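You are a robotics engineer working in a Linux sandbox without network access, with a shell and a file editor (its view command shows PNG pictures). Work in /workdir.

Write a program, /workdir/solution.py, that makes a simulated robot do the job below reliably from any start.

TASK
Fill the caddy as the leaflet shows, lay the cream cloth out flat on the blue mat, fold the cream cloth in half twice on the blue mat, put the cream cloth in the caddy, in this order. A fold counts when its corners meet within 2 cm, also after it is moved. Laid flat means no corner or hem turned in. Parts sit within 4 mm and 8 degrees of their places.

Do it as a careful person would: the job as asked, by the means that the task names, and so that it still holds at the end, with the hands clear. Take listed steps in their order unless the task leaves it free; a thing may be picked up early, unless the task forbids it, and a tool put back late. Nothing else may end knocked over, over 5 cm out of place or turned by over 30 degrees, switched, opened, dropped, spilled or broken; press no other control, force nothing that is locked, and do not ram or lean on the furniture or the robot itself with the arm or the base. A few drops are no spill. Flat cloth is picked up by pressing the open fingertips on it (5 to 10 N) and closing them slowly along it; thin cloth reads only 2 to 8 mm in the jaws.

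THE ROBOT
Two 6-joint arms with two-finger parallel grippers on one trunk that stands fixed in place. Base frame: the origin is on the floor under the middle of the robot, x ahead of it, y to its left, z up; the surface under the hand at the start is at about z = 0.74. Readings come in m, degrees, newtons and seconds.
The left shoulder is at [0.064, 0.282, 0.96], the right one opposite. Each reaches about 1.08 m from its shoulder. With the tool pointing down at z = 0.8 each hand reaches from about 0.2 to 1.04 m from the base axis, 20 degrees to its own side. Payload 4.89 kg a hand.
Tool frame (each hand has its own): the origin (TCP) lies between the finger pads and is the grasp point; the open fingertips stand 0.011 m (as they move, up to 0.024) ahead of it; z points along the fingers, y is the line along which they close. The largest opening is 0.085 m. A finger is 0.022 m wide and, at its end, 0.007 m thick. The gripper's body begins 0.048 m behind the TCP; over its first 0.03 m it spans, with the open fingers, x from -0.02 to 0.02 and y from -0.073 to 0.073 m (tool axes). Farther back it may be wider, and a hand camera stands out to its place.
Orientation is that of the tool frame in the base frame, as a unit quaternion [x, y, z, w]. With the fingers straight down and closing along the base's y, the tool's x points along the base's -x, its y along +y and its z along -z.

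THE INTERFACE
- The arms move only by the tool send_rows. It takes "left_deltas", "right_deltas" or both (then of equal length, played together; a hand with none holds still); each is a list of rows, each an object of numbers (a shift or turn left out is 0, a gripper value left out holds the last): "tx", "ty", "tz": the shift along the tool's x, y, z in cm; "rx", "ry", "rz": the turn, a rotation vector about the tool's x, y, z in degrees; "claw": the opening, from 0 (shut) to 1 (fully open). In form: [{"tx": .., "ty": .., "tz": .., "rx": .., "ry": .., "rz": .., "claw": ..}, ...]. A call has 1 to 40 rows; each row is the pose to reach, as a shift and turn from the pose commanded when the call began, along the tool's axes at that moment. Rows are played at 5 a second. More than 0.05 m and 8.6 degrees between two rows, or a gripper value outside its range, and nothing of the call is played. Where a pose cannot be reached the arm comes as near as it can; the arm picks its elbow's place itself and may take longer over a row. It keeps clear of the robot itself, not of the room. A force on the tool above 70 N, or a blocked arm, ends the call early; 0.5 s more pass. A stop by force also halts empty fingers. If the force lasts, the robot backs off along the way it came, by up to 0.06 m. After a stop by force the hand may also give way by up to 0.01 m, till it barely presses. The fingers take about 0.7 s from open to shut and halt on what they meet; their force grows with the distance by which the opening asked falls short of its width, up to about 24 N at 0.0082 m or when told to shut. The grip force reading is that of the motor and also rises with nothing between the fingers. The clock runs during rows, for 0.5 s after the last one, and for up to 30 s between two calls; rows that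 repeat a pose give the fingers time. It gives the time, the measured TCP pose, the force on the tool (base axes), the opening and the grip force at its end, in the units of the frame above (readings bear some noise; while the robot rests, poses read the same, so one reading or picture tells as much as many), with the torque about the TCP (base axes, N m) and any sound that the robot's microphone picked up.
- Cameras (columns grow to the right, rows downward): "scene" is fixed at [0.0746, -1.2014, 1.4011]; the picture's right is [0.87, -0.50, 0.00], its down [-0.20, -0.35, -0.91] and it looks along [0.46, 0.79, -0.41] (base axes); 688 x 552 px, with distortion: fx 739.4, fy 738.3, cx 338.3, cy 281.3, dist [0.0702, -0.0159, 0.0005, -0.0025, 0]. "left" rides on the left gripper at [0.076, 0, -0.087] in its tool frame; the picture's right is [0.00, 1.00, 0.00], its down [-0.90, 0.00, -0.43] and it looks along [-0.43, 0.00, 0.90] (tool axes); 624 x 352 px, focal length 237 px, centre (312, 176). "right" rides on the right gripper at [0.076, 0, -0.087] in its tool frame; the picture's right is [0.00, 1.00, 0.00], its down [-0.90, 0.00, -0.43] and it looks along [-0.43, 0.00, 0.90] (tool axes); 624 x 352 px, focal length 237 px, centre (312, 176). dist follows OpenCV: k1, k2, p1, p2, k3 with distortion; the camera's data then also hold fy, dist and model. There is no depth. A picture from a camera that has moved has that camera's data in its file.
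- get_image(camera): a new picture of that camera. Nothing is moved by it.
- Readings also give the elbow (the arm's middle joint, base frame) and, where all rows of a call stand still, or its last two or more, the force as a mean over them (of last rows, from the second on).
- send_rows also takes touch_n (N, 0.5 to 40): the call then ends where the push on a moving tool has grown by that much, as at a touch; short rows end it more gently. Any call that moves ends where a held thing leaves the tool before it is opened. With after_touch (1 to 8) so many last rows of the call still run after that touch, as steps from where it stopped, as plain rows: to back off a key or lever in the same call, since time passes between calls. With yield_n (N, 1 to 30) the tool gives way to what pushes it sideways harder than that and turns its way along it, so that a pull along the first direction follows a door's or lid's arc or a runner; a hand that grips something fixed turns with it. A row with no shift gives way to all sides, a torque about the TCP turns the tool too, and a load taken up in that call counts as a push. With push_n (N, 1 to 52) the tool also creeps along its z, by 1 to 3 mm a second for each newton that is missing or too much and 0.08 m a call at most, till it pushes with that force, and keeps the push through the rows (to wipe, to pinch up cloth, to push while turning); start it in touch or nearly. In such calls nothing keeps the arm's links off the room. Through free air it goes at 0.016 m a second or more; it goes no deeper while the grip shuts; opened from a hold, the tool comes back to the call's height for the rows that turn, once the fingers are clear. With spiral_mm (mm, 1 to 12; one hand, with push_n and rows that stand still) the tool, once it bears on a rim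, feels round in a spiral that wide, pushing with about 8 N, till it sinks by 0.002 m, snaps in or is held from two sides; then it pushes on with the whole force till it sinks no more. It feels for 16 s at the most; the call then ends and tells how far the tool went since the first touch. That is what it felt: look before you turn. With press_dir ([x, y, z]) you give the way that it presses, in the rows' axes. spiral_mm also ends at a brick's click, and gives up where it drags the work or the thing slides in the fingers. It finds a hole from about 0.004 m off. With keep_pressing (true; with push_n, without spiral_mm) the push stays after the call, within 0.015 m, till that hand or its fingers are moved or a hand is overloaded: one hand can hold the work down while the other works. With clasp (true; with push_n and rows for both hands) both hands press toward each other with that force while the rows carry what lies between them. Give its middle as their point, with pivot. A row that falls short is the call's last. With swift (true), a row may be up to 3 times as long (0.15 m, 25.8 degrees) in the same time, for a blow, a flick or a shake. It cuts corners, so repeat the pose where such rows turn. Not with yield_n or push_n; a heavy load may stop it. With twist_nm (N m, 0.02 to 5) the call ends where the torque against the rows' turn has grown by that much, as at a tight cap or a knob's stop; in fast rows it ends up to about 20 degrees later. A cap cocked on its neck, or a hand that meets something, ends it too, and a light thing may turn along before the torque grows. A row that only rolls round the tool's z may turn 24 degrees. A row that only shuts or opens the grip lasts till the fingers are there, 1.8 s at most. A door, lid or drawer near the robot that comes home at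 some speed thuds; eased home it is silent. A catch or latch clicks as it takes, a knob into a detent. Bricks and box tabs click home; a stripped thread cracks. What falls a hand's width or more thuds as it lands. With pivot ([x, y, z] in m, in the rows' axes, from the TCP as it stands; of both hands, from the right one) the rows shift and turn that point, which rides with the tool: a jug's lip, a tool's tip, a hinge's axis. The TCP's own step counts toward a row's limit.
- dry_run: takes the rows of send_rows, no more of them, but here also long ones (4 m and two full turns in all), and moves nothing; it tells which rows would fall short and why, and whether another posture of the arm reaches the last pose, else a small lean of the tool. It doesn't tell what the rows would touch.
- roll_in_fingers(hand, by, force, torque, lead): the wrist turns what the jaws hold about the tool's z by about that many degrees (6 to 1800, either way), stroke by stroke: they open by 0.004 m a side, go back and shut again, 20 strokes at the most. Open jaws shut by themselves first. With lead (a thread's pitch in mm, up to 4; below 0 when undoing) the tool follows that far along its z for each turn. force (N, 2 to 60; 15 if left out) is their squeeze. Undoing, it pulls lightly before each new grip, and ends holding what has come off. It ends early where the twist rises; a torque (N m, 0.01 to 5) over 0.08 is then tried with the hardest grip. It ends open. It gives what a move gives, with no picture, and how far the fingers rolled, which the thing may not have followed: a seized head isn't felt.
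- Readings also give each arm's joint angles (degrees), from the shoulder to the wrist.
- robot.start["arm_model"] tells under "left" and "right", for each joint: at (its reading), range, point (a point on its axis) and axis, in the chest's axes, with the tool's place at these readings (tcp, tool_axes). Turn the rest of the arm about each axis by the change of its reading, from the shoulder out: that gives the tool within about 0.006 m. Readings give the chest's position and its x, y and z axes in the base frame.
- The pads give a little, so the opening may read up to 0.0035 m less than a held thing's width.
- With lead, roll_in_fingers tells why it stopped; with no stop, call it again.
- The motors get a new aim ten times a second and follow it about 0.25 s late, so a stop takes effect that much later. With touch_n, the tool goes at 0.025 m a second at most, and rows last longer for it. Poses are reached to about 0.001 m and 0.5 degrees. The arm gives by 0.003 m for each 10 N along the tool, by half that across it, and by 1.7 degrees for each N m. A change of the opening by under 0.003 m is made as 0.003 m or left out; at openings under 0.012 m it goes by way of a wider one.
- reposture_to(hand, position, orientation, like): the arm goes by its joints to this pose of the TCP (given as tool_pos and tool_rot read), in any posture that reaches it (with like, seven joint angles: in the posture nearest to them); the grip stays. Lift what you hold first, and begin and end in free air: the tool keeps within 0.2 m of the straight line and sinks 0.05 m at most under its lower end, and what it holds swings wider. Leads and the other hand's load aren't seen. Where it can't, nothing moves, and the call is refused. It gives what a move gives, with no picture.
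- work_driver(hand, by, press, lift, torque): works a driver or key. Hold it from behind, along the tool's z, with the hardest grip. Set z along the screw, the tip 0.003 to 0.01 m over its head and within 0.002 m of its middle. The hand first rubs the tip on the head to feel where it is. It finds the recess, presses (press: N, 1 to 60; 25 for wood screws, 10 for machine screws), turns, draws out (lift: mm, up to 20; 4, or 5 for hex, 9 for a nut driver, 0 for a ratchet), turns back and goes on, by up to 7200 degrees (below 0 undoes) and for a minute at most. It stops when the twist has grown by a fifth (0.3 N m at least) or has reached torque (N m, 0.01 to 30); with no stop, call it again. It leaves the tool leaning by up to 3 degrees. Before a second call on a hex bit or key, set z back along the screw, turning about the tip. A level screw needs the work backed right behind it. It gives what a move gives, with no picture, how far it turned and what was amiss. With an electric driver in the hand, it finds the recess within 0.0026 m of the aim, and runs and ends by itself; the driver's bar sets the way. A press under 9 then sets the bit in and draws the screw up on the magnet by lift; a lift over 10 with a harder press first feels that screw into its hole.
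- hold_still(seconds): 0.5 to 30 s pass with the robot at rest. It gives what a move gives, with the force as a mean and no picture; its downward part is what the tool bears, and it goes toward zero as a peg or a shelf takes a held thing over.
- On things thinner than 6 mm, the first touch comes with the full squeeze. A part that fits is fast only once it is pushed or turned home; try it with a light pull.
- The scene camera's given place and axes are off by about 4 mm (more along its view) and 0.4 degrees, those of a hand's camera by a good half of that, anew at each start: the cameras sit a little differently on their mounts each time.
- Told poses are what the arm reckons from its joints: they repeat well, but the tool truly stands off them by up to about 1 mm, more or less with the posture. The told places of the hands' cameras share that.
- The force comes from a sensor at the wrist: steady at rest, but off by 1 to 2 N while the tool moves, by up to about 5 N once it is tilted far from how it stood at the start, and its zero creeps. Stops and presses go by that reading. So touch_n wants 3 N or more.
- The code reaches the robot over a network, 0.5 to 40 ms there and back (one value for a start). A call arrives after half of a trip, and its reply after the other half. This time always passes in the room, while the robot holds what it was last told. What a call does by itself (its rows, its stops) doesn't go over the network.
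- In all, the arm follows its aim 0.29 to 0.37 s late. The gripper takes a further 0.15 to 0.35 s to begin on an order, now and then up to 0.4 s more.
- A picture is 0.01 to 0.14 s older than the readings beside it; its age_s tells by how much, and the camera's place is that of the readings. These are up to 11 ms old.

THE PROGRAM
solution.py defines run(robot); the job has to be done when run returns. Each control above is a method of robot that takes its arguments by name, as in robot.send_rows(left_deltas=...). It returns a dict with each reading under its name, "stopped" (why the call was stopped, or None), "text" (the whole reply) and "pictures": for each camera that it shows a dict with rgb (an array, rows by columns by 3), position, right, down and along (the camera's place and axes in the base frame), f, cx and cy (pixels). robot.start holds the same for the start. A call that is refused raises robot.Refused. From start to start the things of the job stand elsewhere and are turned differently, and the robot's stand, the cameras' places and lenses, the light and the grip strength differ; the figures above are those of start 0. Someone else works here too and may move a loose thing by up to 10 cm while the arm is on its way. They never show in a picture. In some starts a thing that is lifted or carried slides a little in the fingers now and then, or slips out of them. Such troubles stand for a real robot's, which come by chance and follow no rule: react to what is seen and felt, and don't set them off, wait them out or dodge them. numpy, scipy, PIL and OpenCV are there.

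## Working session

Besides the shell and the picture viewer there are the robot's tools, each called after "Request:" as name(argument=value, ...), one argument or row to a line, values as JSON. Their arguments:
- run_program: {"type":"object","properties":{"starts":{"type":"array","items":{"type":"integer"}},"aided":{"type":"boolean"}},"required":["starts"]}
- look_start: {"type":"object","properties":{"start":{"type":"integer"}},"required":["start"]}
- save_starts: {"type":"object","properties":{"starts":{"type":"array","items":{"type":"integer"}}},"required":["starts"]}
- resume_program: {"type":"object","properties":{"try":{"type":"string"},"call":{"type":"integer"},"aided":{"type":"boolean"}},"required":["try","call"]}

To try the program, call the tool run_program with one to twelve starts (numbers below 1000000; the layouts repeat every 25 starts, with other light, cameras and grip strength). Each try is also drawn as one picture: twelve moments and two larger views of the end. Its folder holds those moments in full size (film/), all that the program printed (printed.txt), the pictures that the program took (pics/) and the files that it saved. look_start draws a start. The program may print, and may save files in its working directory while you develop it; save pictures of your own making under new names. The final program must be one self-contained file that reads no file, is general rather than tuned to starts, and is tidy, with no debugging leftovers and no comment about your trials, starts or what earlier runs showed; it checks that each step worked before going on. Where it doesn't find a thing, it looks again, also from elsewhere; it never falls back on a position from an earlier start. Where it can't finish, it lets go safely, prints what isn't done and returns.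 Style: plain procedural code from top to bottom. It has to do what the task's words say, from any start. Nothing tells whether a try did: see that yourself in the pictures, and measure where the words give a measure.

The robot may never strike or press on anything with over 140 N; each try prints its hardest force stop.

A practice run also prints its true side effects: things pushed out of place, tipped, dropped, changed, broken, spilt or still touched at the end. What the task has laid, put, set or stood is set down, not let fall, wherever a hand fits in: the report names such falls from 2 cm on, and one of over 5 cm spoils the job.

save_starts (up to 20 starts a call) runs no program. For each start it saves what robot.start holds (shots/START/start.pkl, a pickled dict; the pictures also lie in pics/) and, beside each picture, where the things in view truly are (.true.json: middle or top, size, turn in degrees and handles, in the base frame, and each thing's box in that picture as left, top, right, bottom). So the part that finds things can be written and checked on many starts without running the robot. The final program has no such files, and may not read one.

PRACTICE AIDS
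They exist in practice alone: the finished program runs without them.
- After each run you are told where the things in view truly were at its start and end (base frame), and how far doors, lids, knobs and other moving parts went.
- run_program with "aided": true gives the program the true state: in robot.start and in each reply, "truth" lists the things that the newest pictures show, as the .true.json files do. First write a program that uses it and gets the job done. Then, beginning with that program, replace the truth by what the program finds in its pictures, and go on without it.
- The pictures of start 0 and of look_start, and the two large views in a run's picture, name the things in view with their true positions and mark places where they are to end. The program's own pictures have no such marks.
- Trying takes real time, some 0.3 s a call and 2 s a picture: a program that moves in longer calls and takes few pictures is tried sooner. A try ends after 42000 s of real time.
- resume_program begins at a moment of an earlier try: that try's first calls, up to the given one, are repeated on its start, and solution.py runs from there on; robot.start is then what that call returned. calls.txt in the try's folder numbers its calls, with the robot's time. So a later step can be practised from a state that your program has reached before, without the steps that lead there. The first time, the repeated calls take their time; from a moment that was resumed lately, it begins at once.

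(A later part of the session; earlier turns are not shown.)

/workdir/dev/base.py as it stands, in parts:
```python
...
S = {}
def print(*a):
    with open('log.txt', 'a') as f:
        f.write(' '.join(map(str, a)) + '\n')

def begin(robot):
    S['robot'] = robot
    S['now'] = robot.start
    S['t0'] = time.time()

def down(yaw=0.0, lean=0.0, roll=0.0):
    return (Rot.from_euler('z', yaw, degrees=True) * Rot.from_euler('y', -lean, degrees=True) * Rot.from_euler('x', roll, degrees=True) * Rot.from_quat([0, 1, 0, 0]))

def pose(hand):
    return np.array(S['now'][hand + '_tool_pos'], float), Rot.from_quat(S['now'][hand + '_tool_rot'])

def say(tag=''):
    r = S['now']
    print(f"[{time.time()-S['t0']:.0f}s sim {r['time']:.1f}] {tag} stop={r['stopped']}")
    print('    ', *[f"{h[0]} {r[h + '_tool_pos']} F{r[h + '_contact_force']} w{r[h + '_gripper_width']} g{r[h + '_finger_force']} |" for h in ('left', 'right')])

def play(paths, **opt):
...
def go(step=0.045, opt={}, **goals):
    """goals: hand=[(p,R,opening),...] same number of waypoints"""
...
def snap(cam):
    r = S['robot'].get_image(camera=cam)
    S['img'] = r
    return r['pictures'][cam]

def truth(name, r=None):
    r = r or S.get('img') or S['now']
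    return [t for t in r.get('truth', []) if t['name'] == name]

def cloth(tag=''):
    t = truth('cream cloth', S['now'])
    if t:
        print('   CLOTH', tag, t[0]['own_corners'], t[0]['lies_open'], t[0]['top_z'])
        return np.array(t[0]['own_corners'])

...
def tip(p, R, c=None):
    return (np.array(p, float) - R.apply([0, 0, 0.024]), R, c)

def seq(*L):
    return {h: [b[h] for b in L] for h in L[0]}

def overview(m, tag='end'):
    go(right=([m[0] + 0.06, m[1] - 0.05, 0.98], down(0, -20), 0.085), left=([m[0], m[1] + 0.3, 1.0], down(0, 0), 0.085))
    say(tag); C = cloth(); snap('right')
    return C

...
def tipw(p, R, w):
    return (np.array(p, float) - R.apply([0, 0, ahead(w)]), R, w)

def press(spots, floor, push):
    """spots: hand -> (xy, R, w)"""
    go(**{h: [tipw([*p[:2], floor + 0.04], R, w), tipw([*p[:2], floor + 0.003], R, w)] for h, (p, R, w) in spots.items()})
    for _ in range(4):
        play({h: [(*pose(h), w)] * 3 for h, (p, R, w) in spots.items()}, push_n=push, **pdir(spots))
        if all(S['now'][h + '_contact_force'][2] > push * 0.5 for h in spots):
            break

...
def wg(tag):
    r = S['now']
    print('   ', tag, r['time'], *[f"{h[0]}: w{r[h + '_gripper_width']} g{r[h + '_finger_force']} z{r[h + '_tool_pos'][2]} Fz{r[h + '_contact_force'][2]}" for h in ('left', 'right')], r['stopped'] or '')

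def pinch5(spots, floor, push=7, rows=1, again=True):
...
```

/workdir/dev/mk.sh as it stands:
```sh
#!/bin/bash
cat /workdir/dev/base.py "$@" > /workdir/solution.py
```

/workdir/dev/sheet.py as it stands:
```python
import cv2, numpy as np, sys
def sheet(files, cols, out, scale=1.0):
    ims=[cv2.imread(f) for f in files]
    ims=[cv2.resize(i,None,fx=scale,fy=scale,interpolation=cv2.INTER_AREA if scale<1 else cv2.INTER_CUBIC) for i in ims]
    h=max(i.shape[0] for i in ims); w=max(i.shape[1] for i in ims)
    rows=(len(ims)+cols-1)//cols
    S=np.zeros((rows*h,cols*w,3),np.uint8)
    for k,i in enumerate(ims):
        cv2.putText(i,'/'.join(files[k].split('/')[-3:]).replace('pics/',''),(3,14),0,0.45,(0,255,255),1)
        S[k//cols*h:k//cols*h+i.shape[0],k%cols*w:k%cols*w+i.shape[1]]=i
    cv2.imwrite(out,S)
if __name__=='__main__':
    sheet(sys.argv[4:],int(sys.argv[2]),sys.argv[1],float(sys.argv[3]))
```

```bash
cd /workdir; for s in 10 35 60 85 110 135; do echo == $s; tail -n +8 runs/013_start$s/log.txt | grep -v "^     l" | cut -c1-150; done; cat runs/013_start135/calls.txt | cut -c1-200 | tail -22; python3 dev/sheet.py view/a.png 4 0.7 $(for s in 10 35 60 85 110 135; do ls runs/013_start$s/pics/*right.png | tail -3 | sed -n '1p;3p'; done)
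```

```text
== 10
    closed 31.7 l: w0.0024 g3.4 z0.7656 Fz4.6 r: w0.0024 g4.2 z0.7695 Fz6.2 
    again 38.8 l: w0.0024 g5.8 z0.7659 Fz0.8 r: w0.002 g31.7 z0.7697 Fz0.7 
    hang 44.9 l: w0.002 g6.0 z0.906 Fz0.6 r: w0.002 g31.5 z0.9035 Fz0.2 
   CLOTH  [[0.58, 0.071, 0.756], [0.563, -0.269, 0.756], [0.577, -0.279, 0.755], [0.586, 0.062, 0.758]] 0.1 0.894
[173s sim 54.4] fold1 stop=None
   CLOTH  [[0.606, 0.071, 0.745], [0.611, -0.271, 0.746], [0.611, -0.28, 0.745], [0.61, 0.062, 0.745]] 0.53 0.758
    closed 61.8 l: w0.0848 g0.0 z1.0008 Fz0.4 r: w0.002 g32.1 z0.7698 Fz7.2 
   CLOTH  [[0.574, 0.033, 0.745], [0.588, -0.238, 0.745], [0.611, -0.279, 0.745], [0.609, 0.061, 0.745]] 0.52 0.769
    lifted 63.4 l: w0.0848 g0.0 z1.0006 Fz0.9 r: w0.002 g31.9 z0.817 Fz0.1 
   CLOTH  [[0.562, 0.012, 0.745], [0.583, -0.222, 0.745], [0.611, -0.28, 0.745], [0.61, 0.061, 0.745]] 0.5 0.815
== 35
    closed 31.6 l: w0.0024 g6.5 z0.7651 Fz6.1 r: w0.0024 g6.0 z0.77 Fz5.6 
    again 34.7 l: w0.002 g33.9 z0.7659 Fz1.4 r: w0.002 g33.9 z0.7702 Fz0.4 
    hang 40.5 l: w0.002 g34.0 z0.8971 Fz0.0 r: w0.002 g33.7 z0.8958 Fz-0.2 
   CLOTH  [[0.554, 0.086, 0.766], [0.565, -0.254, 0.747], [0.562, -0.274, 0.765], [0.591, 0.064, 0.764]] 0.12 0.891
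[148s sim 49.4] fold1 stop=None
   CLOTH  [[0.614, 0.087, 0.745], [0.602, -0.255, 0.745], [0.618, -0.272, 0.745], [0.625, 0.07, 0.745]] 0.52 0.772
    closed 59.7 l: w0.0852 g0.0 z0.9996 Fz-0.1 r: w0.0088 g23.0 z0.7699 Fz10.9 
   CLOTH  [[0.58, 0.05, 0.745], [0.578, -0.217, 0.745], [0.618, -0.27, 0.745], [0.625, 0.069, 0.745]] 0.51 0.771
    lifted 61.1 l: w0.0852 g0.2 z0.9994 Fz0.0 r: w0.0088 g22.6 z0.8152 Fz0.1 
   CLOTH  [[0.568, 0.031, 0.745], [0.57, -0.2, 0.745], [0.618, -0.27, 0.745], [0.625, 0.069, 0.745]] 0.49 0.815
== 60
    closed 24.9 l: w0.0021 g24.0 z0.7649 Fz6.4 r: w0.0021 g24.3 z0.7692 Fz7.3 
    hang 30.9 l: w0.0021 g24.2 z0.9048 Fz-0.1 r: w0.0021 g24.7 z0.9024 Fz0.0 
   CLOTH  [[0.573, 0.072, 0.756], [0.565, -0.268, 0.756], [0.579, -0.28, 0.755], [0.586, 0.061, 0.758]] 0.12 0.893
[109s sim 39.7] fold1 stop=None
   CLOTH  [[0.607, 0.07, 0.745], [0.612, -0.271, 0.746], [0.612, -0.28, 0.745], [0.612, 0.061, 0.745]] 0.53 0.759
    closed 51.9 l: w0.0848 g0.0 z1.0001 Fz-0.3 r: w0.0027 g3.9 z0.7697 Fz6.6 
    again 54.5 l: w0.0848 g0.0 z1.0 Fz-0.3 r: w0.0021 g27.3 z0.77 Fz0.7 
   CLOTH  [[0.566, 0.016, 0.745], [0.575, -0.218, 0.745], [0.611, -0.279, 0.745], [0.612, 0.061, 0.745]] 0.52 0.78
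    lifted 55.9 l: w0.0848 g0.0 z1.0 Fz-0.2 r: w0.0021 g27.6 z0.8163 Fz-0.2 
   CLOTH  [[0.556, -0.008, 0.745], [0.569, -0.198, 0.745], [0.611, -0.279, 0.745], [0.612, 0.061, 0.745]] 0.5 0.827
== 85
    closed 31.5 l: w0.0025 g6.5 z0.7649 Fz7.4 r: w0.0043 g4.5 z0.7668 Fz7.7 
    again 38.5 l: w0.0025 g6.9 z0.765 Fz1.4 r: w0.0019 g36.7 z0.7666 Fz0.1 
    hang 44.4 l: w0.0019 g7.8 z0.897 Fz-0.2 r: w0.0019 g37.0 z0.8996 Fz-0.4 
   CLOTH  [[0.544, 0.061, 0.754], [0.575, -0.275, 0.767], [0.603, -0.289, 0.77], [0.588, 0.05, 0.748]] 0.15 0.894
[185s sim 53.7] fold1 stop=None
   CLOTH  [[0.601, 0.063, 0.745], [0.621, -0.279, 0.746], [0.619, -0.288, 0.745], [0.602, 0.051, 0.745]] 0.51 0.767
    closed 67.7 l: w0.0849 g0.0 z0.9999 Fz-0.5 r: w0.0068 g15.3 z0.7695 Fz15.0 
    again 71.1 l: w0.0849 g0.1 z0.9997 Fz-0.4 r: w0.0025 g37.2 z0.7701 Fz2.2 
   CLOTH  [[0.581, 0.042, 0.745], [0.598, -0.254, 0.745], [0.602, -0.271, 0.745], [0.597, 0.043, 0.745]] 0.47 0.772
    lifted 72.6 l: w0.0849 g0.0 z0.9997 Fz-0.6 r: w0.0025 g37.7 z0.8128 Fz-0.2 
   CLOTH  [[0.575, 0.03, 0.745], [0.592, -0.241, 0.745], [0.595, -0.259, 0.745], [0.591, 0.032, 0.745]] 0.43 0.804
== 110
    closed 26.8 l: w0.0024 g6.6 z0.7652 Fz10.9 r: w0.0031 g9.6 z0.7653 Fz9.2 
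    again 30.1 l: w0.0017 g41.8 z0.7657 Fz0.1 r: w0.0017 g41.9 z0.7666 Fz1.0 
    hang 35.9 l: w0.0017 g41.7 z0.9023 Fz0.2 r: w0.0017 g42.1 z0.901 Fz-0.5 
   CLOTH  [[0.588, 0.07, 0.753], [0.563, -0.27, 0.755], [0.601, -0.28, 0.764], [0.59, 0.059, 0.757]] 0.15 0.895
[126s sim 45.8] fold1 stop=None
   CLOTH  [[0.601, 0.069, 0.745], [0.609, -0.272, 0.745], [0.616, -0.283, 0.745], [0.609, 0.058, 0.745]] 0.53 0.758
    closed 55.6 l: w0.0853 g0.1 z0.9999 Fz-0.1 r: w0.0017 g41.7 z0.7695 Fz5.5 
   CLOTH  [[0.567, 0.02, 0.745], [0.6, -0.243, 0.745], [0.617, -0.283, 0.745], [0.609, 0.058, 0.745]] 0.49 0.773
    lifted 57.0 l: w0.0853 g0.0 z0.9997 Fz-0.3 r: w0.0017 g41.5 z0.8172 Fz-0.4 
   CLOTH  [[0.563, -0.003, 0.745], [0.596, -0.229, 0.745], [0.616, -0.283, 0.745], [0.609, 0.058, 0.745]] 0.46 0.816
== 135
    closed 33.1 l: w0.002 g37.9 z0.765 Fz5.9 r: w0.002 g37.9 z0.7688 Fz5.3 
    hang 39.2 l: w0.002 g38.2 z0.9037 Fz-0.2 r: w0.002 g37.8 z0.902 Fz0.5 
   CLOTH  [[0.574, 0.073, 0.754], [0.558, -0.265, 0.757], [0.565, -0.278, 0.756], [0.583, 0.061, 0.756]] 0.14 0.892
[142s sim 48.8] fold1 stop=None
   CLOTH  [[0.604, 0.073, 0.745], [0.609, -0.269, 0.746], [0.608, -0.28, 0.745], [0.608, 0.062, 0.745]] 0.53 0.758
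    closed 58.0 l: w0.0848 g0.1 z1.0007 Fz-0.5 r: w0.0076 g34.4 z0.7692 Fz10.3 
   CLOTH  [[0.575, 0.019, 0.745], [0.596, -0.225, 0.745], [0.609, -0.28, 0.745], [0.608, 0.061, 0.745]] 0.45 0.773
    lifted 59.5 l: w0.0848 g0.0 z1.0005 Fz-0.5 r: w0.0073 g33.5 z0.8145 Fz-0.1 
   CLOTH  [[0.567, -0.004, 0.745], [0.595, -0.215, 0.745], [0.609, -0.28, 0.745], [0.608, 0.061, 0.745]] 0.43 0.817
9 15.1 s send_rows
10 16.6 s send_rows
11 17.5 s send_rows
12 18.9 s send_rows
13 20.2 s send_rows
14 21.5 s send_rows
15 22.8 s send_rows
16 33.1 s send_rows
17 39.2 s send_rows
18 39.3 s get_image
19 44.0 s send_rows
20 45.6 s send_rows
21 48.8 s send_rows
22 48.8 s get_image
23 50.3 s send_rows
24 51.7 s send_rows
25 53.1 s send_rows
26 58.0 s send_rows
27 58.0 s get_image
28 59.5 s send_rows
29 59.5 s get_image
30 59.6 s get_image
```

View /workdir/view/a.png

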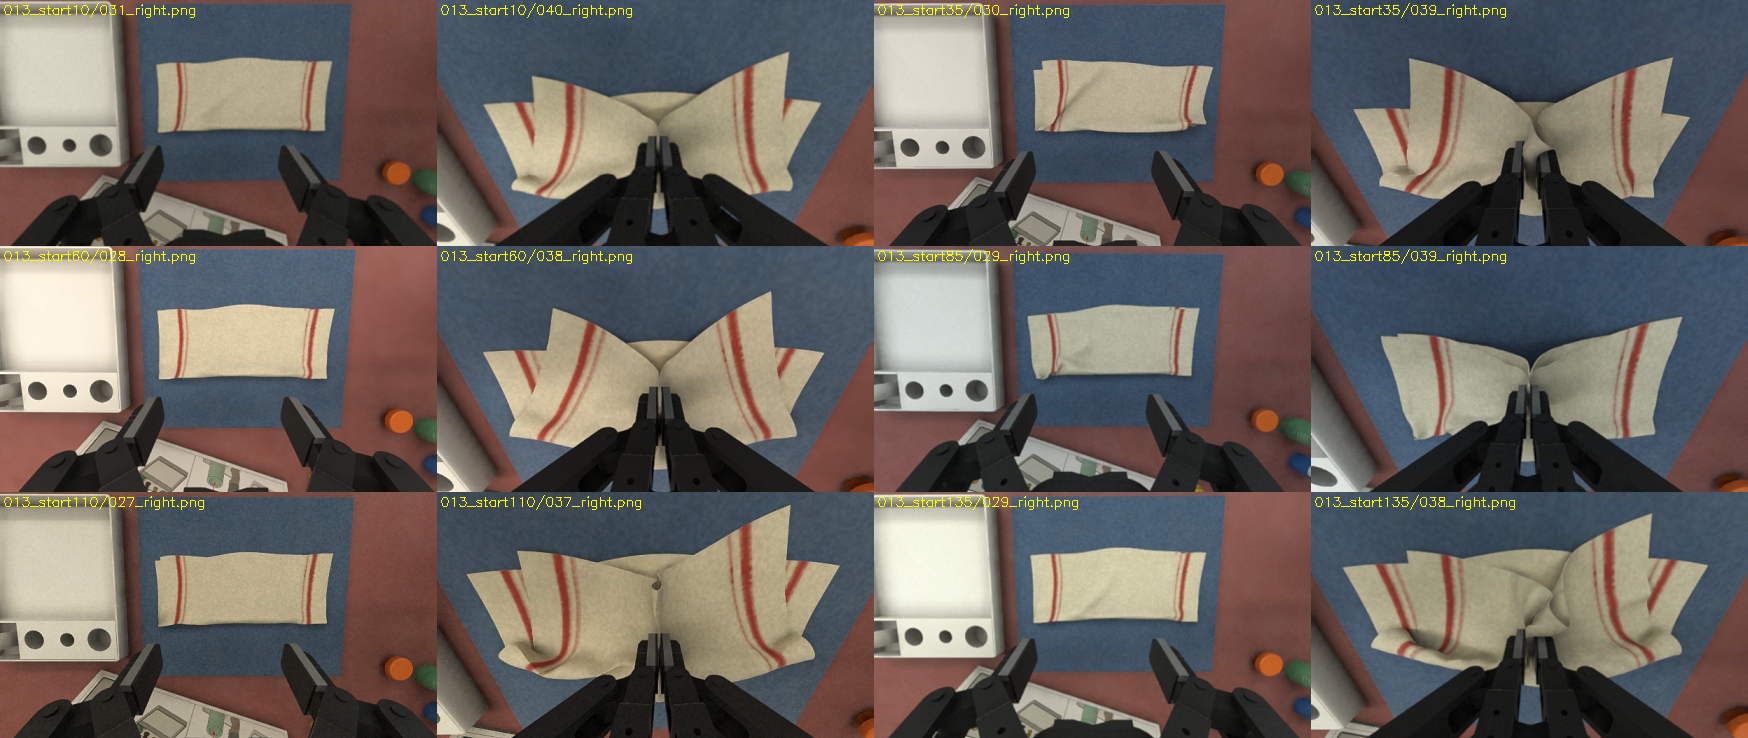

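```bash
cd /workdir; head -9 runs/013_start135/log.txt | cut -c1-170; head -12 runs/013_start135/calls.txt; ls runs/013_start135; cat runs/013_start135/printed.txt | head
```

```text
   CLOTH  [[0.437, 0.417, 0.719], [0.464, 0.079, 0.741], [0.745, 0.101, 0.746], [0.709, 0.44, 0.741]] 1.0 0.746
[16s sim 6.9] slid stop=None
     l [0.7906, 0.2676, 0.7569] F[-1.5, -0.2, 4.1] w0.0703 g1.0 | r [0.4998, -0.2553, 0.9794] F[0.1, -0.8, 1.1] w0.0851 g0.1 |
   CLOTH  [[0.533, 0.447, 0.741], [0.532, 0.108, 0.741], [0.813, 0.098, 0.747], [0.815, 0.439, 0.741]] 1.0 0.747
[31s sim 16.6] slid stop=stopped in row 5 (right hand): the force on the tool passed its limit at 139 N (the readings are from after the stop); the commanded pose is now 
     l [0.6014, 0.4498, 0.9497] F[0.1, -0.2, -0.2] w0.0703 g0.0 | r [0.6714, 0.1145, 0.7581] F[0.6, 9.7, 0.0] w0.0697 g0.1 |
   CLOTH flat [[0.534, 0.432, 0.741], [0.536, 0.106, 0.741], [0.806, 0.081, 0.745], [0.816, 0.422, 0.741]] 1.0 0.754
    closed 33.1 l: w0.002 g37.9 z0.765 Fz5.9 r: w0.002 g37.9 z0.7688 Fz5.3 
    hang 39.2 l: w0.002 g38.2 z0.9037 Fz-0.2 r: w0.002 g37.8 z0.902 Fz0.5 
1 1.7 s send_rows
2 3.3 s send_rows
3 4.6 s send_rows
4 6.9 s send_rows
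5 7.8 s send_rows
6 11.1 s send_rows
7 12.4 s send_rows
8 13.8 s send_rows
9 15.1 s send_rows
10 16.6 s send_rows
11 17.5 s send_rows
12 18.9 s send_rows
calls.txt
film
film.png
log.txt
pics
printed.txt
solution.py
```

View /workdir/runs/013_start135/film.png

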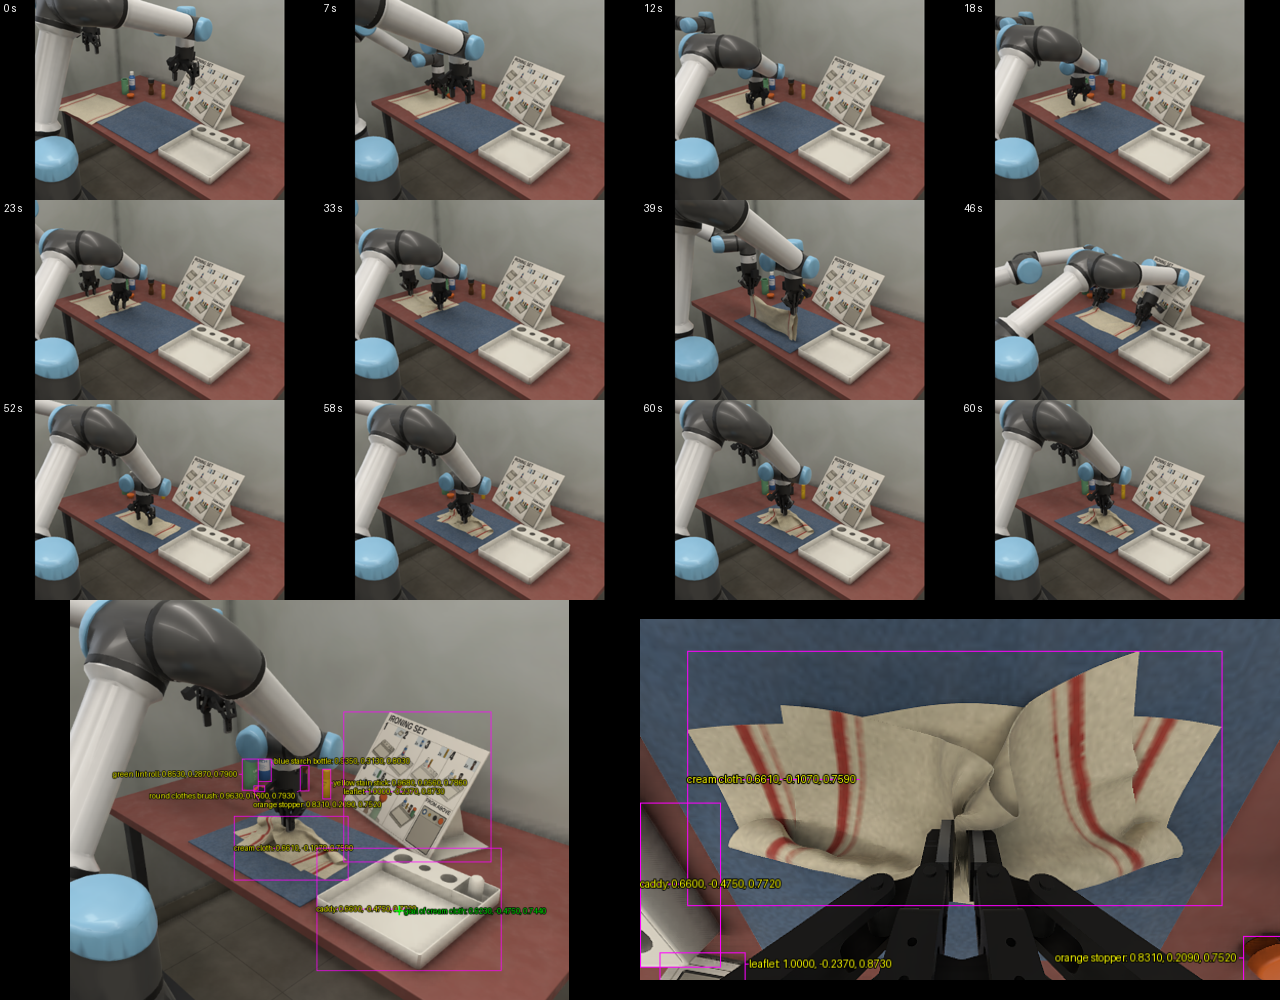

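```bash
cd /workdir
cat > dev/e12.py <<'EOF'

def run(robot):
    begin(robot)
    snap('right')
    C = np.array(truth('cream cloth')[0]['own_corners'])
    c = C[:, :2].mean(0)
    for dy, w, push, rows in [(0.1, 0.035, 15, 4), (-0.1, 0.035, 25, 4), (0.0, 0.035, 20, 1)]:
        p = c + [0.018, dy]
        go(right=([*p, 0.84], down(0), w))
        pinch5(dict(right=(p, down(0), w)), 0.747, push, rows, again=False)
        snap('right')
        D = np.array(truth('cream cloth')[0]['own_corners'])
        print(dy, w, push, rows, np.round((D - C)[:, :2] * 1000).tolist()); C = D
        go(right=[(pose('right')[0] + [0, 0, 0.004], None, 0.012)] * 2 + [(pose('right')[0] + [0, 0, 0.05], None, 0.012)])
EOF
dev/mk.sh dev/e12.py
```

```text
(no output)
```

Request:
resume_program(
  try="runs/013_start135",
  call=21,
  aided=true,
)

```text
start 135: the program ran to its end; ended at 83 s after 19 calls; force stops 1, the hardest at 139 N; side effects: none; picture: runs/014_start135/film.png
truly, at the start (base frame, m): blue starch bottle middle [0.935, 0.313, 0.803], turned -83.0 degrees; yellow stain stick middle [0.968, 0.056, 0.786], turned -118.0 degrees; round clothes brush middle [0.963, 0.16, 0.793], turned -173.0 degrees; green lint roll middle [0.853, 0.287, 0.79], turned 57.0 degrees; orange stopper middle [0.831, 0.209, 0.752], turned -70.0 degrees; cream cloth middle [0.591, 0.257, 0.741], its own corners [[0.437, 0.417, 0.719], [0.464, 0.079, 0.741], [0.745, 0.101, 0.746], [0.709, 0.44, 0.741]], 100% lying open; blue mat top [0.675, -0.105, 0.744], turned -90.0 degrees; caddy top [0.623, -0.475, 0.744], turned -90.0 degrees; caddy middle [0.66, -0.475, 0.772], turned -90.0 degrees; leaflet middle [1.0, -0.237, 0.873], turned -109.0 degrees
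truly, at the end (base frame, m): blue starch bottle middle [0.935, 0.313, 0.803], turned -83.0 degrees; yellow stain stick middle [0.968, 0.056, 0.786], turned -118.0 degrees; round clothes brush middle [0.963, 0.16, 0.793], turned -173.0 degrees; green lint roll middle [0.853, 0.287, 0.79], turned 57.0 degrees; orange stopper middle [0.831, 0.209, 0.752], turned -70.0 degrees; cream cloth middle [0.665, -0.105, 0.746], its own corners [[0.588, 0.057, 0.745], [0.582, -0.243, 0.745], [0.608, -0.28, 0.745], [0.608, 0.062, 0.745]], 52% lying open; blue mat top [0.675, -0.105, 0.744], turned -90.0 degrees; caddy top [0.623, -0.475, 0.744], turned -90.0 degrees; caddy middle [0.66, -0.475, 0.772], turned -90.0 degrees; leaflet middle [1.0, -0.237, 0.873], turned -109.0 degrees
```

```bash
cd /workdir; d=$(ls -d runs/* | tail -1); cat $d/log.txt; python3 dev/sheet.py view/a.png 3 0.9 $(ls $d/pics/*right.png | tail -3)
```

```text
    closed 56.3 l: w0.0848 g0.1 z1.0006 Fz-0.2 r: w0.002 g23.0 z0.7693 Fz15.3 
0.1 0.035 15 4 [[-7.0, -19.0], [-21.0, 18.0], [0.0, 0.0], [0.0, 0.0]]
    closed 69.7 l: w0.0848 g0.1 z1.0007 Fz0.0 r: w0.0087 g4.2 z0.7693 Fz25.9 
-0.1 0.035 25 4 [[0.0, 10.0], [4.0, 12.0], [0.0, 0.0], [0.0, 0.0]]
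    closed 81.3 l: w0.0848 g0.1 z1.0008 Fz0.0 r: w0.0059 g7.5 z0.7694 Fz19.1 
0.0 0.035 20 1 [[-9.0, -7.0], [-10.0, -4.0], [0.0, 0.0], [0.0, 0.0]]
```

View /workdir/view/a.png

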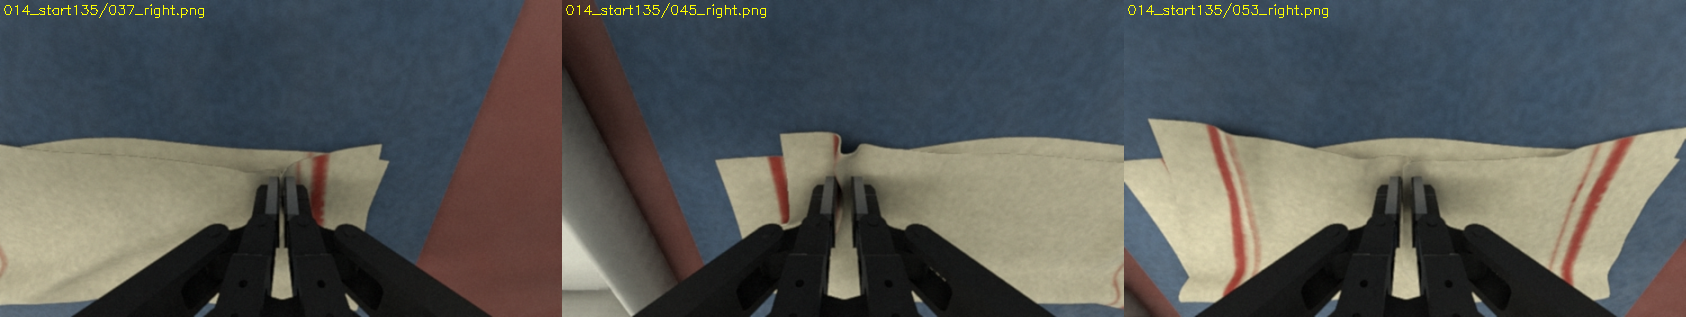

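```bash
cd /workdir
cat >> dev/base.py <<'EOF'

def floor_xy(pic, uv, z):
    uv = np.atleast_2d(uv).astype(float)
    d = np.array(pic['along']) + np.outer((uv[:, 0] - pic['cx']) / pic['f'], pic['right']) + np.outer((uv[:, 1] - pic['cy']) / pic['f'], pic['down'])
    o = np.array(pic['position'])
    return (o + d * ((z - o[2]) / d[:, 2])[:, None])[:, :2]

def ortho(pic, c, half, z, res=0.001):
    """rows = +x, cols = +y"""
    xs = c[0] + np.arange(-half[0], half[0], res); ys = c[1] + np.arange(-half[1], half[1], res)
    X, Y = np.meshgrid(xs, ys, indexing='ij')
    d = np.stack([X, Y, np.full_like(X, z)], -1) - pic['position']
    k = pic['f'] / np.maximum(d @ pic['along'], 1e-3)
    return cv2.remap(pic['rgb'], (pic['cx'] + k * (d @ pic['right'])).astype(np.float32), (pic['cy'] + k * (d @ pic['down'])).astype(np.float32), cv2.INTER_LINEAR), xs, ys

def corners():
    return np.array(truth('cream cloth')[0]['own_corners'])

def near_edge(pic, c):
    im, xs, ys = ortho(pic, c, (0.04, 0.01), 0.745)
    v = im.astype(float).mean(1); v = v[:, 0] - v[:, 2]
    return xs[np.argmax(v > (v[0] + v[-1]) / 2)]
EOF
cat > dev/e13.py <<'EOF'

def run(robot):
    begin(robot)
    snap('right')
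    C = corners()
    c = C[:, :2].mean(0)
    go(right=([*(c + [0.03, 0]), 0.82], down(0), 0.06))
    pic = snap('right')
    x = near_edge(pic, c)
    print('edge', x, c)
    w = 0.04
    p = np.array([x - 0.006 + w / 2, c[1]])
    R = down(90)
    go(right=([*p, 0.82], R, w))
    press(dict(right=(p, R, w)), 0.746, 8)
    snap('right')
    q = pose('right')[0]
    n = 5
    play(dict(right=[(q + [w / 2 * (i + 1) / n, 0, 0], R, w * (1 - (i + 1) / n)) for i in range(n)] + [(q + [w / 2, 0, 0], R, 0)] * 4), push_n=8)
    wg('closed'); snap('right')
    print(np.round((corners() - C)[:, :2] * 1000).tolist())
    go(right=(pose('right')[0] + [0, 0, 0.04], None, 0), step=0.015)
    wg('lifted'); snap('right')
    print(np.round((corners() - C)[:, :2] * 1000).tolist())
EOF
dev/mk.sh dev/e13.py; cat > dev/last.sh <<'EOF'
#!/bin/bash
# last.sh n cols scale [pattern]
cd /workdir; d=$(ls -d runs/* | tail -1); cat $d/log.txt | cut -c1-180; python3 dev/sheet.py view/a.png $2 $3 $(ls $d/pics/*${4:-}.png | tail -$1)
EOF
chmod +x dev/last.sh
```

```text
(no output)
```

Request:
resume_program(
  try="runs/013_start135",
  call=21,
  aided=true,
)

```text
start 135: the program ran to its end; ended at 60 s after 11 calls; force stops 0; side effects: pressing cloth is still touched; picture: runs/015_start135/film.png
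truly, at the start (base frame, m): blue starch bottle middle [0.935, 0.313, 0.803], turned -83.0 degrees; yellow stain stick middle [0.968, 0.056, 0.786], turned -118.0 degrees; round clothes brush middle [0.963, 0.16, 0.793], turned -173.0 degrees; green lint roll middle [0.853, 0.287, 0.79], turned 57.0 degrees; orange stopper middle [0.831, 0.209, 0.752], turned -70.0 degrees; cream cloth middle [0.591, 0.257, 0.741], its own corners [[0.437, 0.417, 0.719], [0.464, 0.079, 0.741], [0.745, 0.101, 0.746], [0.709, 0.44, 0.741]], 100% lying open; blue mat top [0.675, -0.105, 0.744], turned -90.0 degrees; caddy top [0.623, -0.475, 0.744], turned -90.0 degrees; caddy middle [0.66, -0.475, 0.772], turned -90.0 degrees; leaflet middle [1.0, -0.237, 0.873], turned -109.0 degrees
truly, at the end (base frame, m): blue starch bottle middle [0.935, 0.313, 0.803], turned -83.0 degrees; yellow stain stick middle [0.968, 0.056, 0.786], turned -118.0 degrees; round clothes brush middle [0.963, 0.16, 0.793], turned -173.0 degrees; green lint roll middle [0.853, 0.287, 0.79], turned 57.0 degrees; orange stopper middle [0.831, 0.209, 0.752], turned -70.0 degrees; cream cloth middle [0.669, -0.107, 0.755], its own corners [[0.595, 0.057, 0.745], [0.601, -0.255, 0.745], [0.602, -0.268, 0.745], [0.601, 0.046, 0.745]], 47% lying open; blue mat top [0.675, -0.105, 0.744], turned -90.0 degrees; caddy top [0.623, -0.475, 0.744], turned -90.0 degrees; caddy middle [0.66, -0.475, 0.772], turned -90.0 degrees; leaflet middle [1.0, -0.237, 0.873], turned -109.0 degrees
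```

```bash
cd /workdir; dev/last.sh 4 2 1.0 right
```

```text
edge 0.59225 [ 0.60725 -0.1035 ]
    closed 58.6 l: w0.0848 g0.1 z1.0006 Fz-0.4 r: w0.0028 g9.2 z0.7691 Fz8.8 
[[-3.0, -4.0], [-4.0, 4.0], [-2.0, 4.0], [-2.0, -5.0]]
    lifted 60.0 l: w0.0848 g0.0 z1.0004 Fz-0.2 r: w0.0025 g8.0 z0.805 Fz-0.5 
[[-9.0, -16.0], [-8.0, 14.0], [-6.0, 12.0], [-7.0, -16.0]]
```

View /workdir/view/a.png

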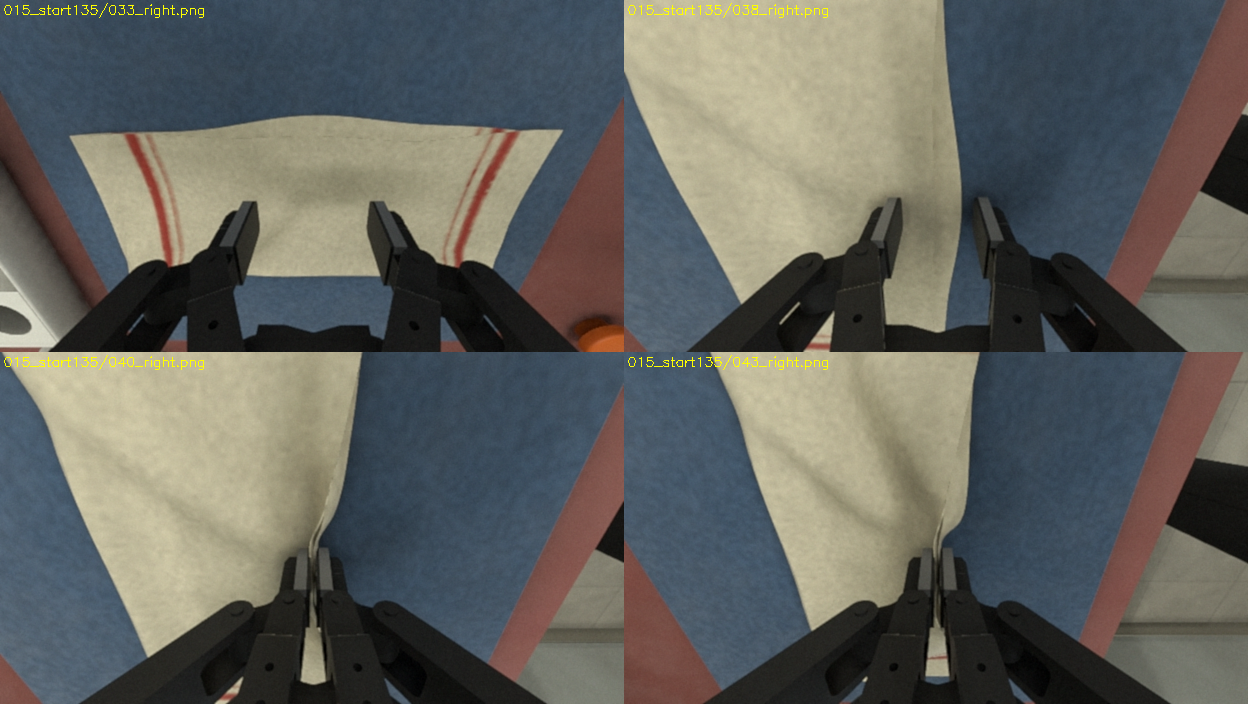

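```bash
cd /workdir
cat >> dev/base.py <<'EOF'

def tilt(lean, roll=0, yaw=0):
    return Rot.from_euler('x', roll, degrees=True) * Rot.from_euler('y', -lean, degrees=True) * down(yaw)

def corner_tip(p, R, w):
    """p: where the lowest corner of the fingertip is to be"""
    x = R.apply([0.011, 0, 0])
    x = x * (-1 if x[2] > 0 else 1) * min(1, abs(x[2]) / 0.001)
    return tipw(np.array(p) - x, R, w)

def edge_push(hand, x, d, R, w=0.04, floor=0.746, push=8, gap=0.006, n=5):
    """x: point on the edge, d: inward direction"""
    p = np.array(x[:2]) + np.array(d) * (w / 2 - gap)
    go(**{hand: ([*p, 0.83], R, w)})
    press({hand: (p, R, w)}, floor, push)
    q = pose(hand)[0]; s = np.array([*d, 0]) * w / 2
    play({hand: [(q + s * (i + 1) / n, R, w * (1 - (i + 1) / n)) for i in range(n)] + [(q + s, R, 0)] * 4}, push_n=push)
    wg('edge pushed')
    if S['now'][hand + '_finger_force'] < 20:
        play({hand: [(*pose(hand), 0.013)] + [(*pose(hand), 0)] * 3})
        wg('again')

def outline(pic, c, half=(0.2, 0.24)):
    im, xs, ys = ortho(pic, c, half, 0.746)
    v = im.astype(int)
    mask = ((v[..., 0] - v[..., 2] > 0) & (v[..., 0] > 90)).astype(np.uint8)
    return mask, xs, ys
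EOF
cat > dev/e14.py <<'EOF'

def run(robot):
    begin(robot)
    m = np.array([0.675, -0.105])
    snap('right')
    C = corners()
    c = C[:, :2].mean(0)
    go(right=([*(c + [0.03, 0]), 0.84], down(0), 0.085))
    pic = snap('right')
    x = near_edge(pic, c)
    im, xs, ys = ortho(pic, c + [0.14, 0], (0.03, 0.01), 0.747)
    v = im.astype(float).mean(1); v = v[:, 0] - v[:, 2]
    xf = xs[np.argmax(v < (v[0] + v[-1]) / 2)]
    print('edges', x, xf)
    w = 0.036
    A, B = 18, -12
    Rl, Rr = tilt(A, 0, 180), tilt(B, 0, 180)
    pl, pr = np.array([x + 0.004, c[1], 0.746]), np.array([xf - 0.008, c[1], 0.747])
    go(right=[([0.75, -0.2, 0.92], down(90), w), corner_tip(pr + [0, 0, 0.05], Rr, w)])
    wg('r'); print(S['now']['right_joint angles'])
    Rl = tilt(A, 0, 0)
    go(left=[([0.45, 0.1, 0.92], Rl, w), corner_tip(pl + [0, 0, 0.05], Rl, w)])
    wg('l'); snap('scene')
    go(left=corner_tip(pl + [0, 0, 0.003], Rl, w), right=corner_tip(pr + [0, 0, 0.003], Rr, w))
    sp = dict(left=Rl, right=Rr)
    play({h: [(*pose(h), w)] * 4 for h in sp}, push_n=7)
    wg('pressed'); snap('left')
    play({h: [(*pose(h), 0)] * 5 for h in sp}, push_n=7)
    wg('closed'); snap('left')
    print(np.round((corners() - C)[:, :2] * 1000).tolist())
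    if min(S['now'][h + '_finger_force'] for h in sp) < 20:
        play({h: [(*pose(h), 0.013 if S['now'][h + '_finger_force'] < 20 else 0)] + [(*pose(h), 0)] * 3 for h in sp})
        wg('again')
    L = 0.17 - w / 2
    T = {h: pose(h)[0] + pose(h)[1].apply([0, 0, 0.024]) for h in sp}
    def both(y, z, c=0, roll=0): return {h: tip([T[h][0], y, z], Rot.from_euler('x', roll, degrees=True) * sp[h], c) for h in sp}
    y0 = 0.03
    go(**seq(both(c[1], 0.76 + L), both(y0 + 0.03, 0.76 + L)), step=0.02)
    wg('hang'); cloth(); snap('scene')
    go(**seq(both(y0 + 0.01, 0.745 + L), both(y0 - L + 0.03, 0.79, 0, 15), both(y0 - L - 0.005, 0.76, 0, 35)), step=0.012)
    say('laid'); cloth(); snap('scene')
    y = y0 - L - 0.005
    go(**seq(*[both(y, 0.76, 0.018, 35)] * 2, both(y - 0.04, 0.775, 0.018, 35), both(y - 0.04, 0.84, 0.018, 15)), step=0.015)
    go(left=([0.45, 0.2, 0.95], down(0)))
    go(right=([0.7, -0.15, 0.95], down(90)))
    C = overview(m, 'fold2')
EOF
dev/mk.sh dev/e14.py
```

```text
(no output)
```

Request:
resume_program(
  try="runs/013_start135",
  call=21,
  aided=true,
)

```text
start 135: the program ran to its end; ended at 85 s after 20 calls; force stops 0; side effects: none; picture: runs/016_start135/film.png
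truly, at the start (base frame, m): blue starch bottle middle [0.935, 0.313, 0.803], turned -83.0 degrees; yellow stain stick middle [0.968, 0.056, 0.786], turned -118.0 degrees; round clothes brush middle [0.963, 0.16, 0.793], turned -173.0 degrees; green lint roll middle [0.853, 0.287, 0.79], turned 57.0 degrees; orange stopper middle [0.831, 0.209, 0.752], turned -70.0 degrees; cream cloth middle [0.591, 0.257, 0.741], its own corners [[0.437, 0.417, 0.719], [0.464, 0.079, 0.741], [0.745, 0.101, 0.746], [0.709, 0.44, 0.741]], 100% lying open; blue mat top [0.675, -0.105, 0.744], turned -90.0 degrees; caddy top [0.623, -0.475, 0.744], turned -90.0 degrees; caddy middle [0.66, -0.475, 0.772], turned -90.0 degrees; leaflet middle [1.0, -0.237, 0.873], turned -109.0 degrees
truly, at the end (base frame, m): blue starch bottle middle [0.935, 0.313, 0.803], turned -83.0 degrees; yellow stain stick middle [0.968, 0.056, 0.786], turned -118.0 degrees; round clothes brush middle [0.963, 0.16, 0.793], turned -173.0 degrees; green lint roll middle [0.853, 0.287, 0.79], turned 57.0 degrees; orange stopper middle [0.831, 0.209, 0.752], turned -70.0 degrees; cream cloth middle [0.666, -0.042, 0.749], its own corners [[0.608, 0.048, 0.746], [0.616, 0.027, 0.744], [0.61, 0.048, 0.745], [0.59, 0.035, 0.745]], 27% lying open; blue mat top [0.675, -0.105, 0.744], turned -90.0 degrees; caddy top [0.623, -0.475, 0.744], turned -90.0 degrees; leaflet middle [1.0, -0.237, 0.873], turned -109.0 degrees; caddy middle [0.66, -0.475, 0.772], turned -90.0 degrees
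```

```bash
cd /workdir; d=$(ls -d runs/* | tail -1); cat $d/log.txt | cut -c1-180; python3 dev/sheet.py view/a.png 3 0.85 $(ls $d/pics/*scene.png | tail -3) $(ls $d/pics/*left.png | tail -2) $(ls $d/pics/*right.png | tail -1)
```

```text
edges 0.59125 0.7392500000000001
    r 55.9 l: w0.0848 g0.0 z1.0004 Fz-0.4 r: w0.0364 g0.1 z0.8205 Fz0.5 
[14.1, 48.4, 0.0, 66.5, 103.1, 87.3, -166.2]
    l 59.2 l: w0.0364 g0.1 z0.8206 Fz-0.2 r: w0.0364 g0.1 z0.8204 Fz0.5 
    pressed 61.9 l: w0.0367 g1.3 z0.7697 Fz9.4 r: w0.0364 g0.1 z0.774 Fz0.8 
    closed 65.6 l: w0.002 g37.8 z0.7708 Fz7.3 r: w0.0017 g37.8 z0.7705 Fz6.0 
[[-11.0, -18.0], [4.0, 14.0], [-1.0, 17.0], [-7.0, -15.0]]
    hang 70.0 l: w0.002 g37.7 z0.9307 Fz-0.1 r: w0.0017 g37.4 z0.9332 Fz0.9 
   CLOTH  [[0.611, 0.063, 0.75], [0.616, 0.05, 0.756], [0.61, 0.057, 0.745], [0.593, 0.064, 0.759]] 0.09 0.922
[101s sim 74.8] laid stop=None
     l [0.6023, -0.1152, 0.7988] F[0.1, 0.1, -0.1] w0.002 g37.6 | r [0.7237, -0.1066, 0.8052] F[0.5, 0.3, 0.3] w0.0017 g37.1 |
   CLOTH  [[0.609, 0.049, 0.746], [0.616, 0.027, 0.744], [0.611, 0.049, 0.745], [0.591, 0.036, 0.745]] 0.26 0.794
[113s sim 85.2] fold2 stop=None
     l [0.6753, 0.1958, 1.0006] F[-0.5, -0.3, -0.3] w0.0851 g0.0 | r [0.735, -0.1552, 0.9791] F[0.9, 0.1, -0.3] w0.0851 g0.0 |
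   CLOTH  [[0.608, 0.048, 0.746], [0.616, 0.027, 0.744], [0.61, 0.048, 0.745], [0.59, 0.035, 0.745]] 0.27 0.773
```

View /workdir/view/a.png

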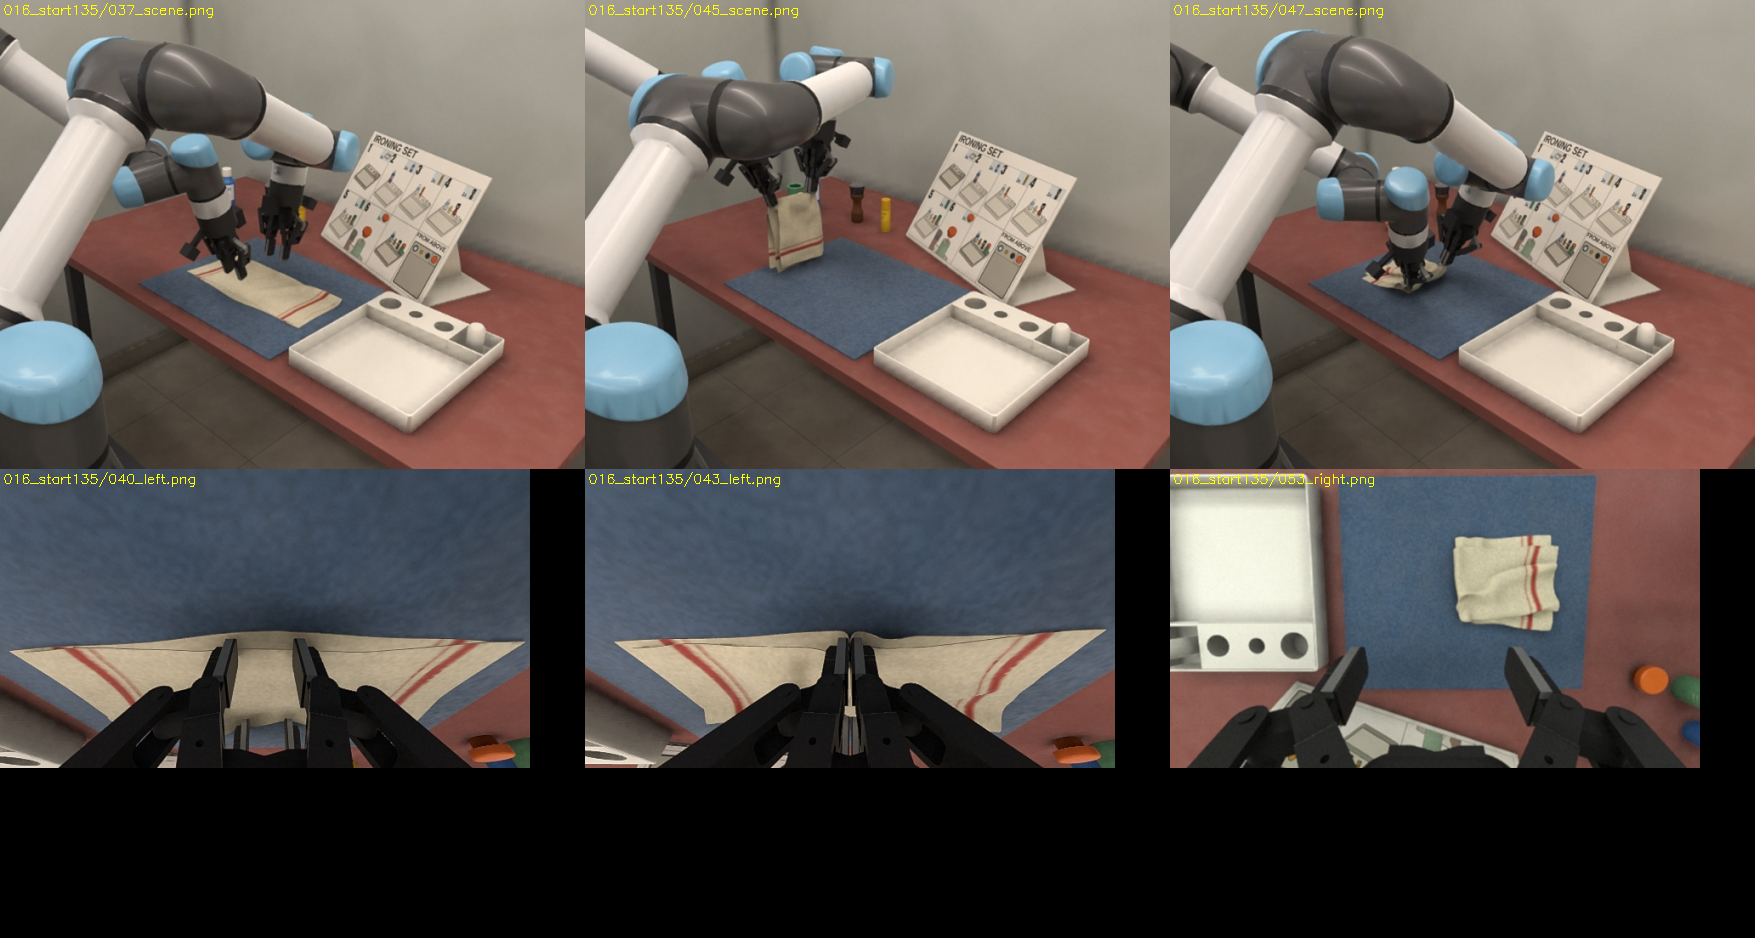

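```bash
cd /workdir
cat >> dev/base.py <<'EOF'

def spread(C):
    return int(1000 * max(np.linalg.norm(a - b) for a in C for b in C))

def report(tag):
    t = truth('cream cloth', S['now']) or truth('cream cloth')
    C = np.array(t[0]['own_corners'])
    print('  ', tag, np.round(C.mean(0), 3), np.round((C - C.mean(0)) * 1000).astype(int).tolist(), 'spread', spread(C), 'open', t[0]['lies_open'], 'top', t[0]['top_z'])
    return C

def text():
    print([l for l in S['now']['text'].split('\n') if not l.startswith(('left_', 'right_', 'chest', 'left j', 'right j', 'time'))])
EOF
cat > dev/e15.py <<'EOF'

def run(robot):
    begin(robot)
    m = np.array([0.675, -0.105])
    pic = snap('right')
    mask, xs, ys = outline(pic, m, (0.17, 0.2))
    i, j = np.nonzero(mask)
    x = (np.percentile(xs[i], 1) + np.percentile(xs[i], 99)) / 2
    y = ys[j][np.abs(xs[i] - x) < 0.011].min()
    print(x, y)
    R = down(0)
    edge_push('right', [x, y], [0, 1], R, w=0.045)
    report('pinched'); snap('right')
    T = pose('right')[0] - [0, 0, 0.024]
    L = 0.15
    b = m + [-0.052, -0.37]
    def one(y, z, c=0, roll=0, x=b[0]): return tip([x, y, z], tilt(0, roll), c)
    go(right=[one(T[1] + 0.01, 0.82, x=T[0]), one(T[1] + 0.08, 0.80 + L, x=T[0]), one(b[1] + 0.11, 0.80 + L)], step=0.025)
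    report('hang'); snap('scene'); wg('')
    go(right=[one(b[1] + 0.105, 0.755 + L), one(b[1] + 0.07, 0.735 + L), one(b[1] - 0.04, 0.80, 0, 15), one(b[1] - 0.08, 0.762, 0, 35)], step=0.012)
    report('laid'); snap('scene'); text()
    y = b[1] - 0.08
    go(right=[one(y, 0.762, 0.02, 35)] * 2 + [one(y - 0.025, 0.79, 0.02, 35), one(y - 0.025, 0.85, 0.02, 15)], step=0.015)
    go(right=([b[0] + 0.06, b[1], 0.96], down(0, -20), 0.085))
    report('end'); snap('right')
EOF
dev/mk.sh dev/e15.py; tail -3 runs/016_start135/calls.txt
```

```text
39 82.1 s send_rows
40 85.2 s send_rows
41 85.2 s get_image
```

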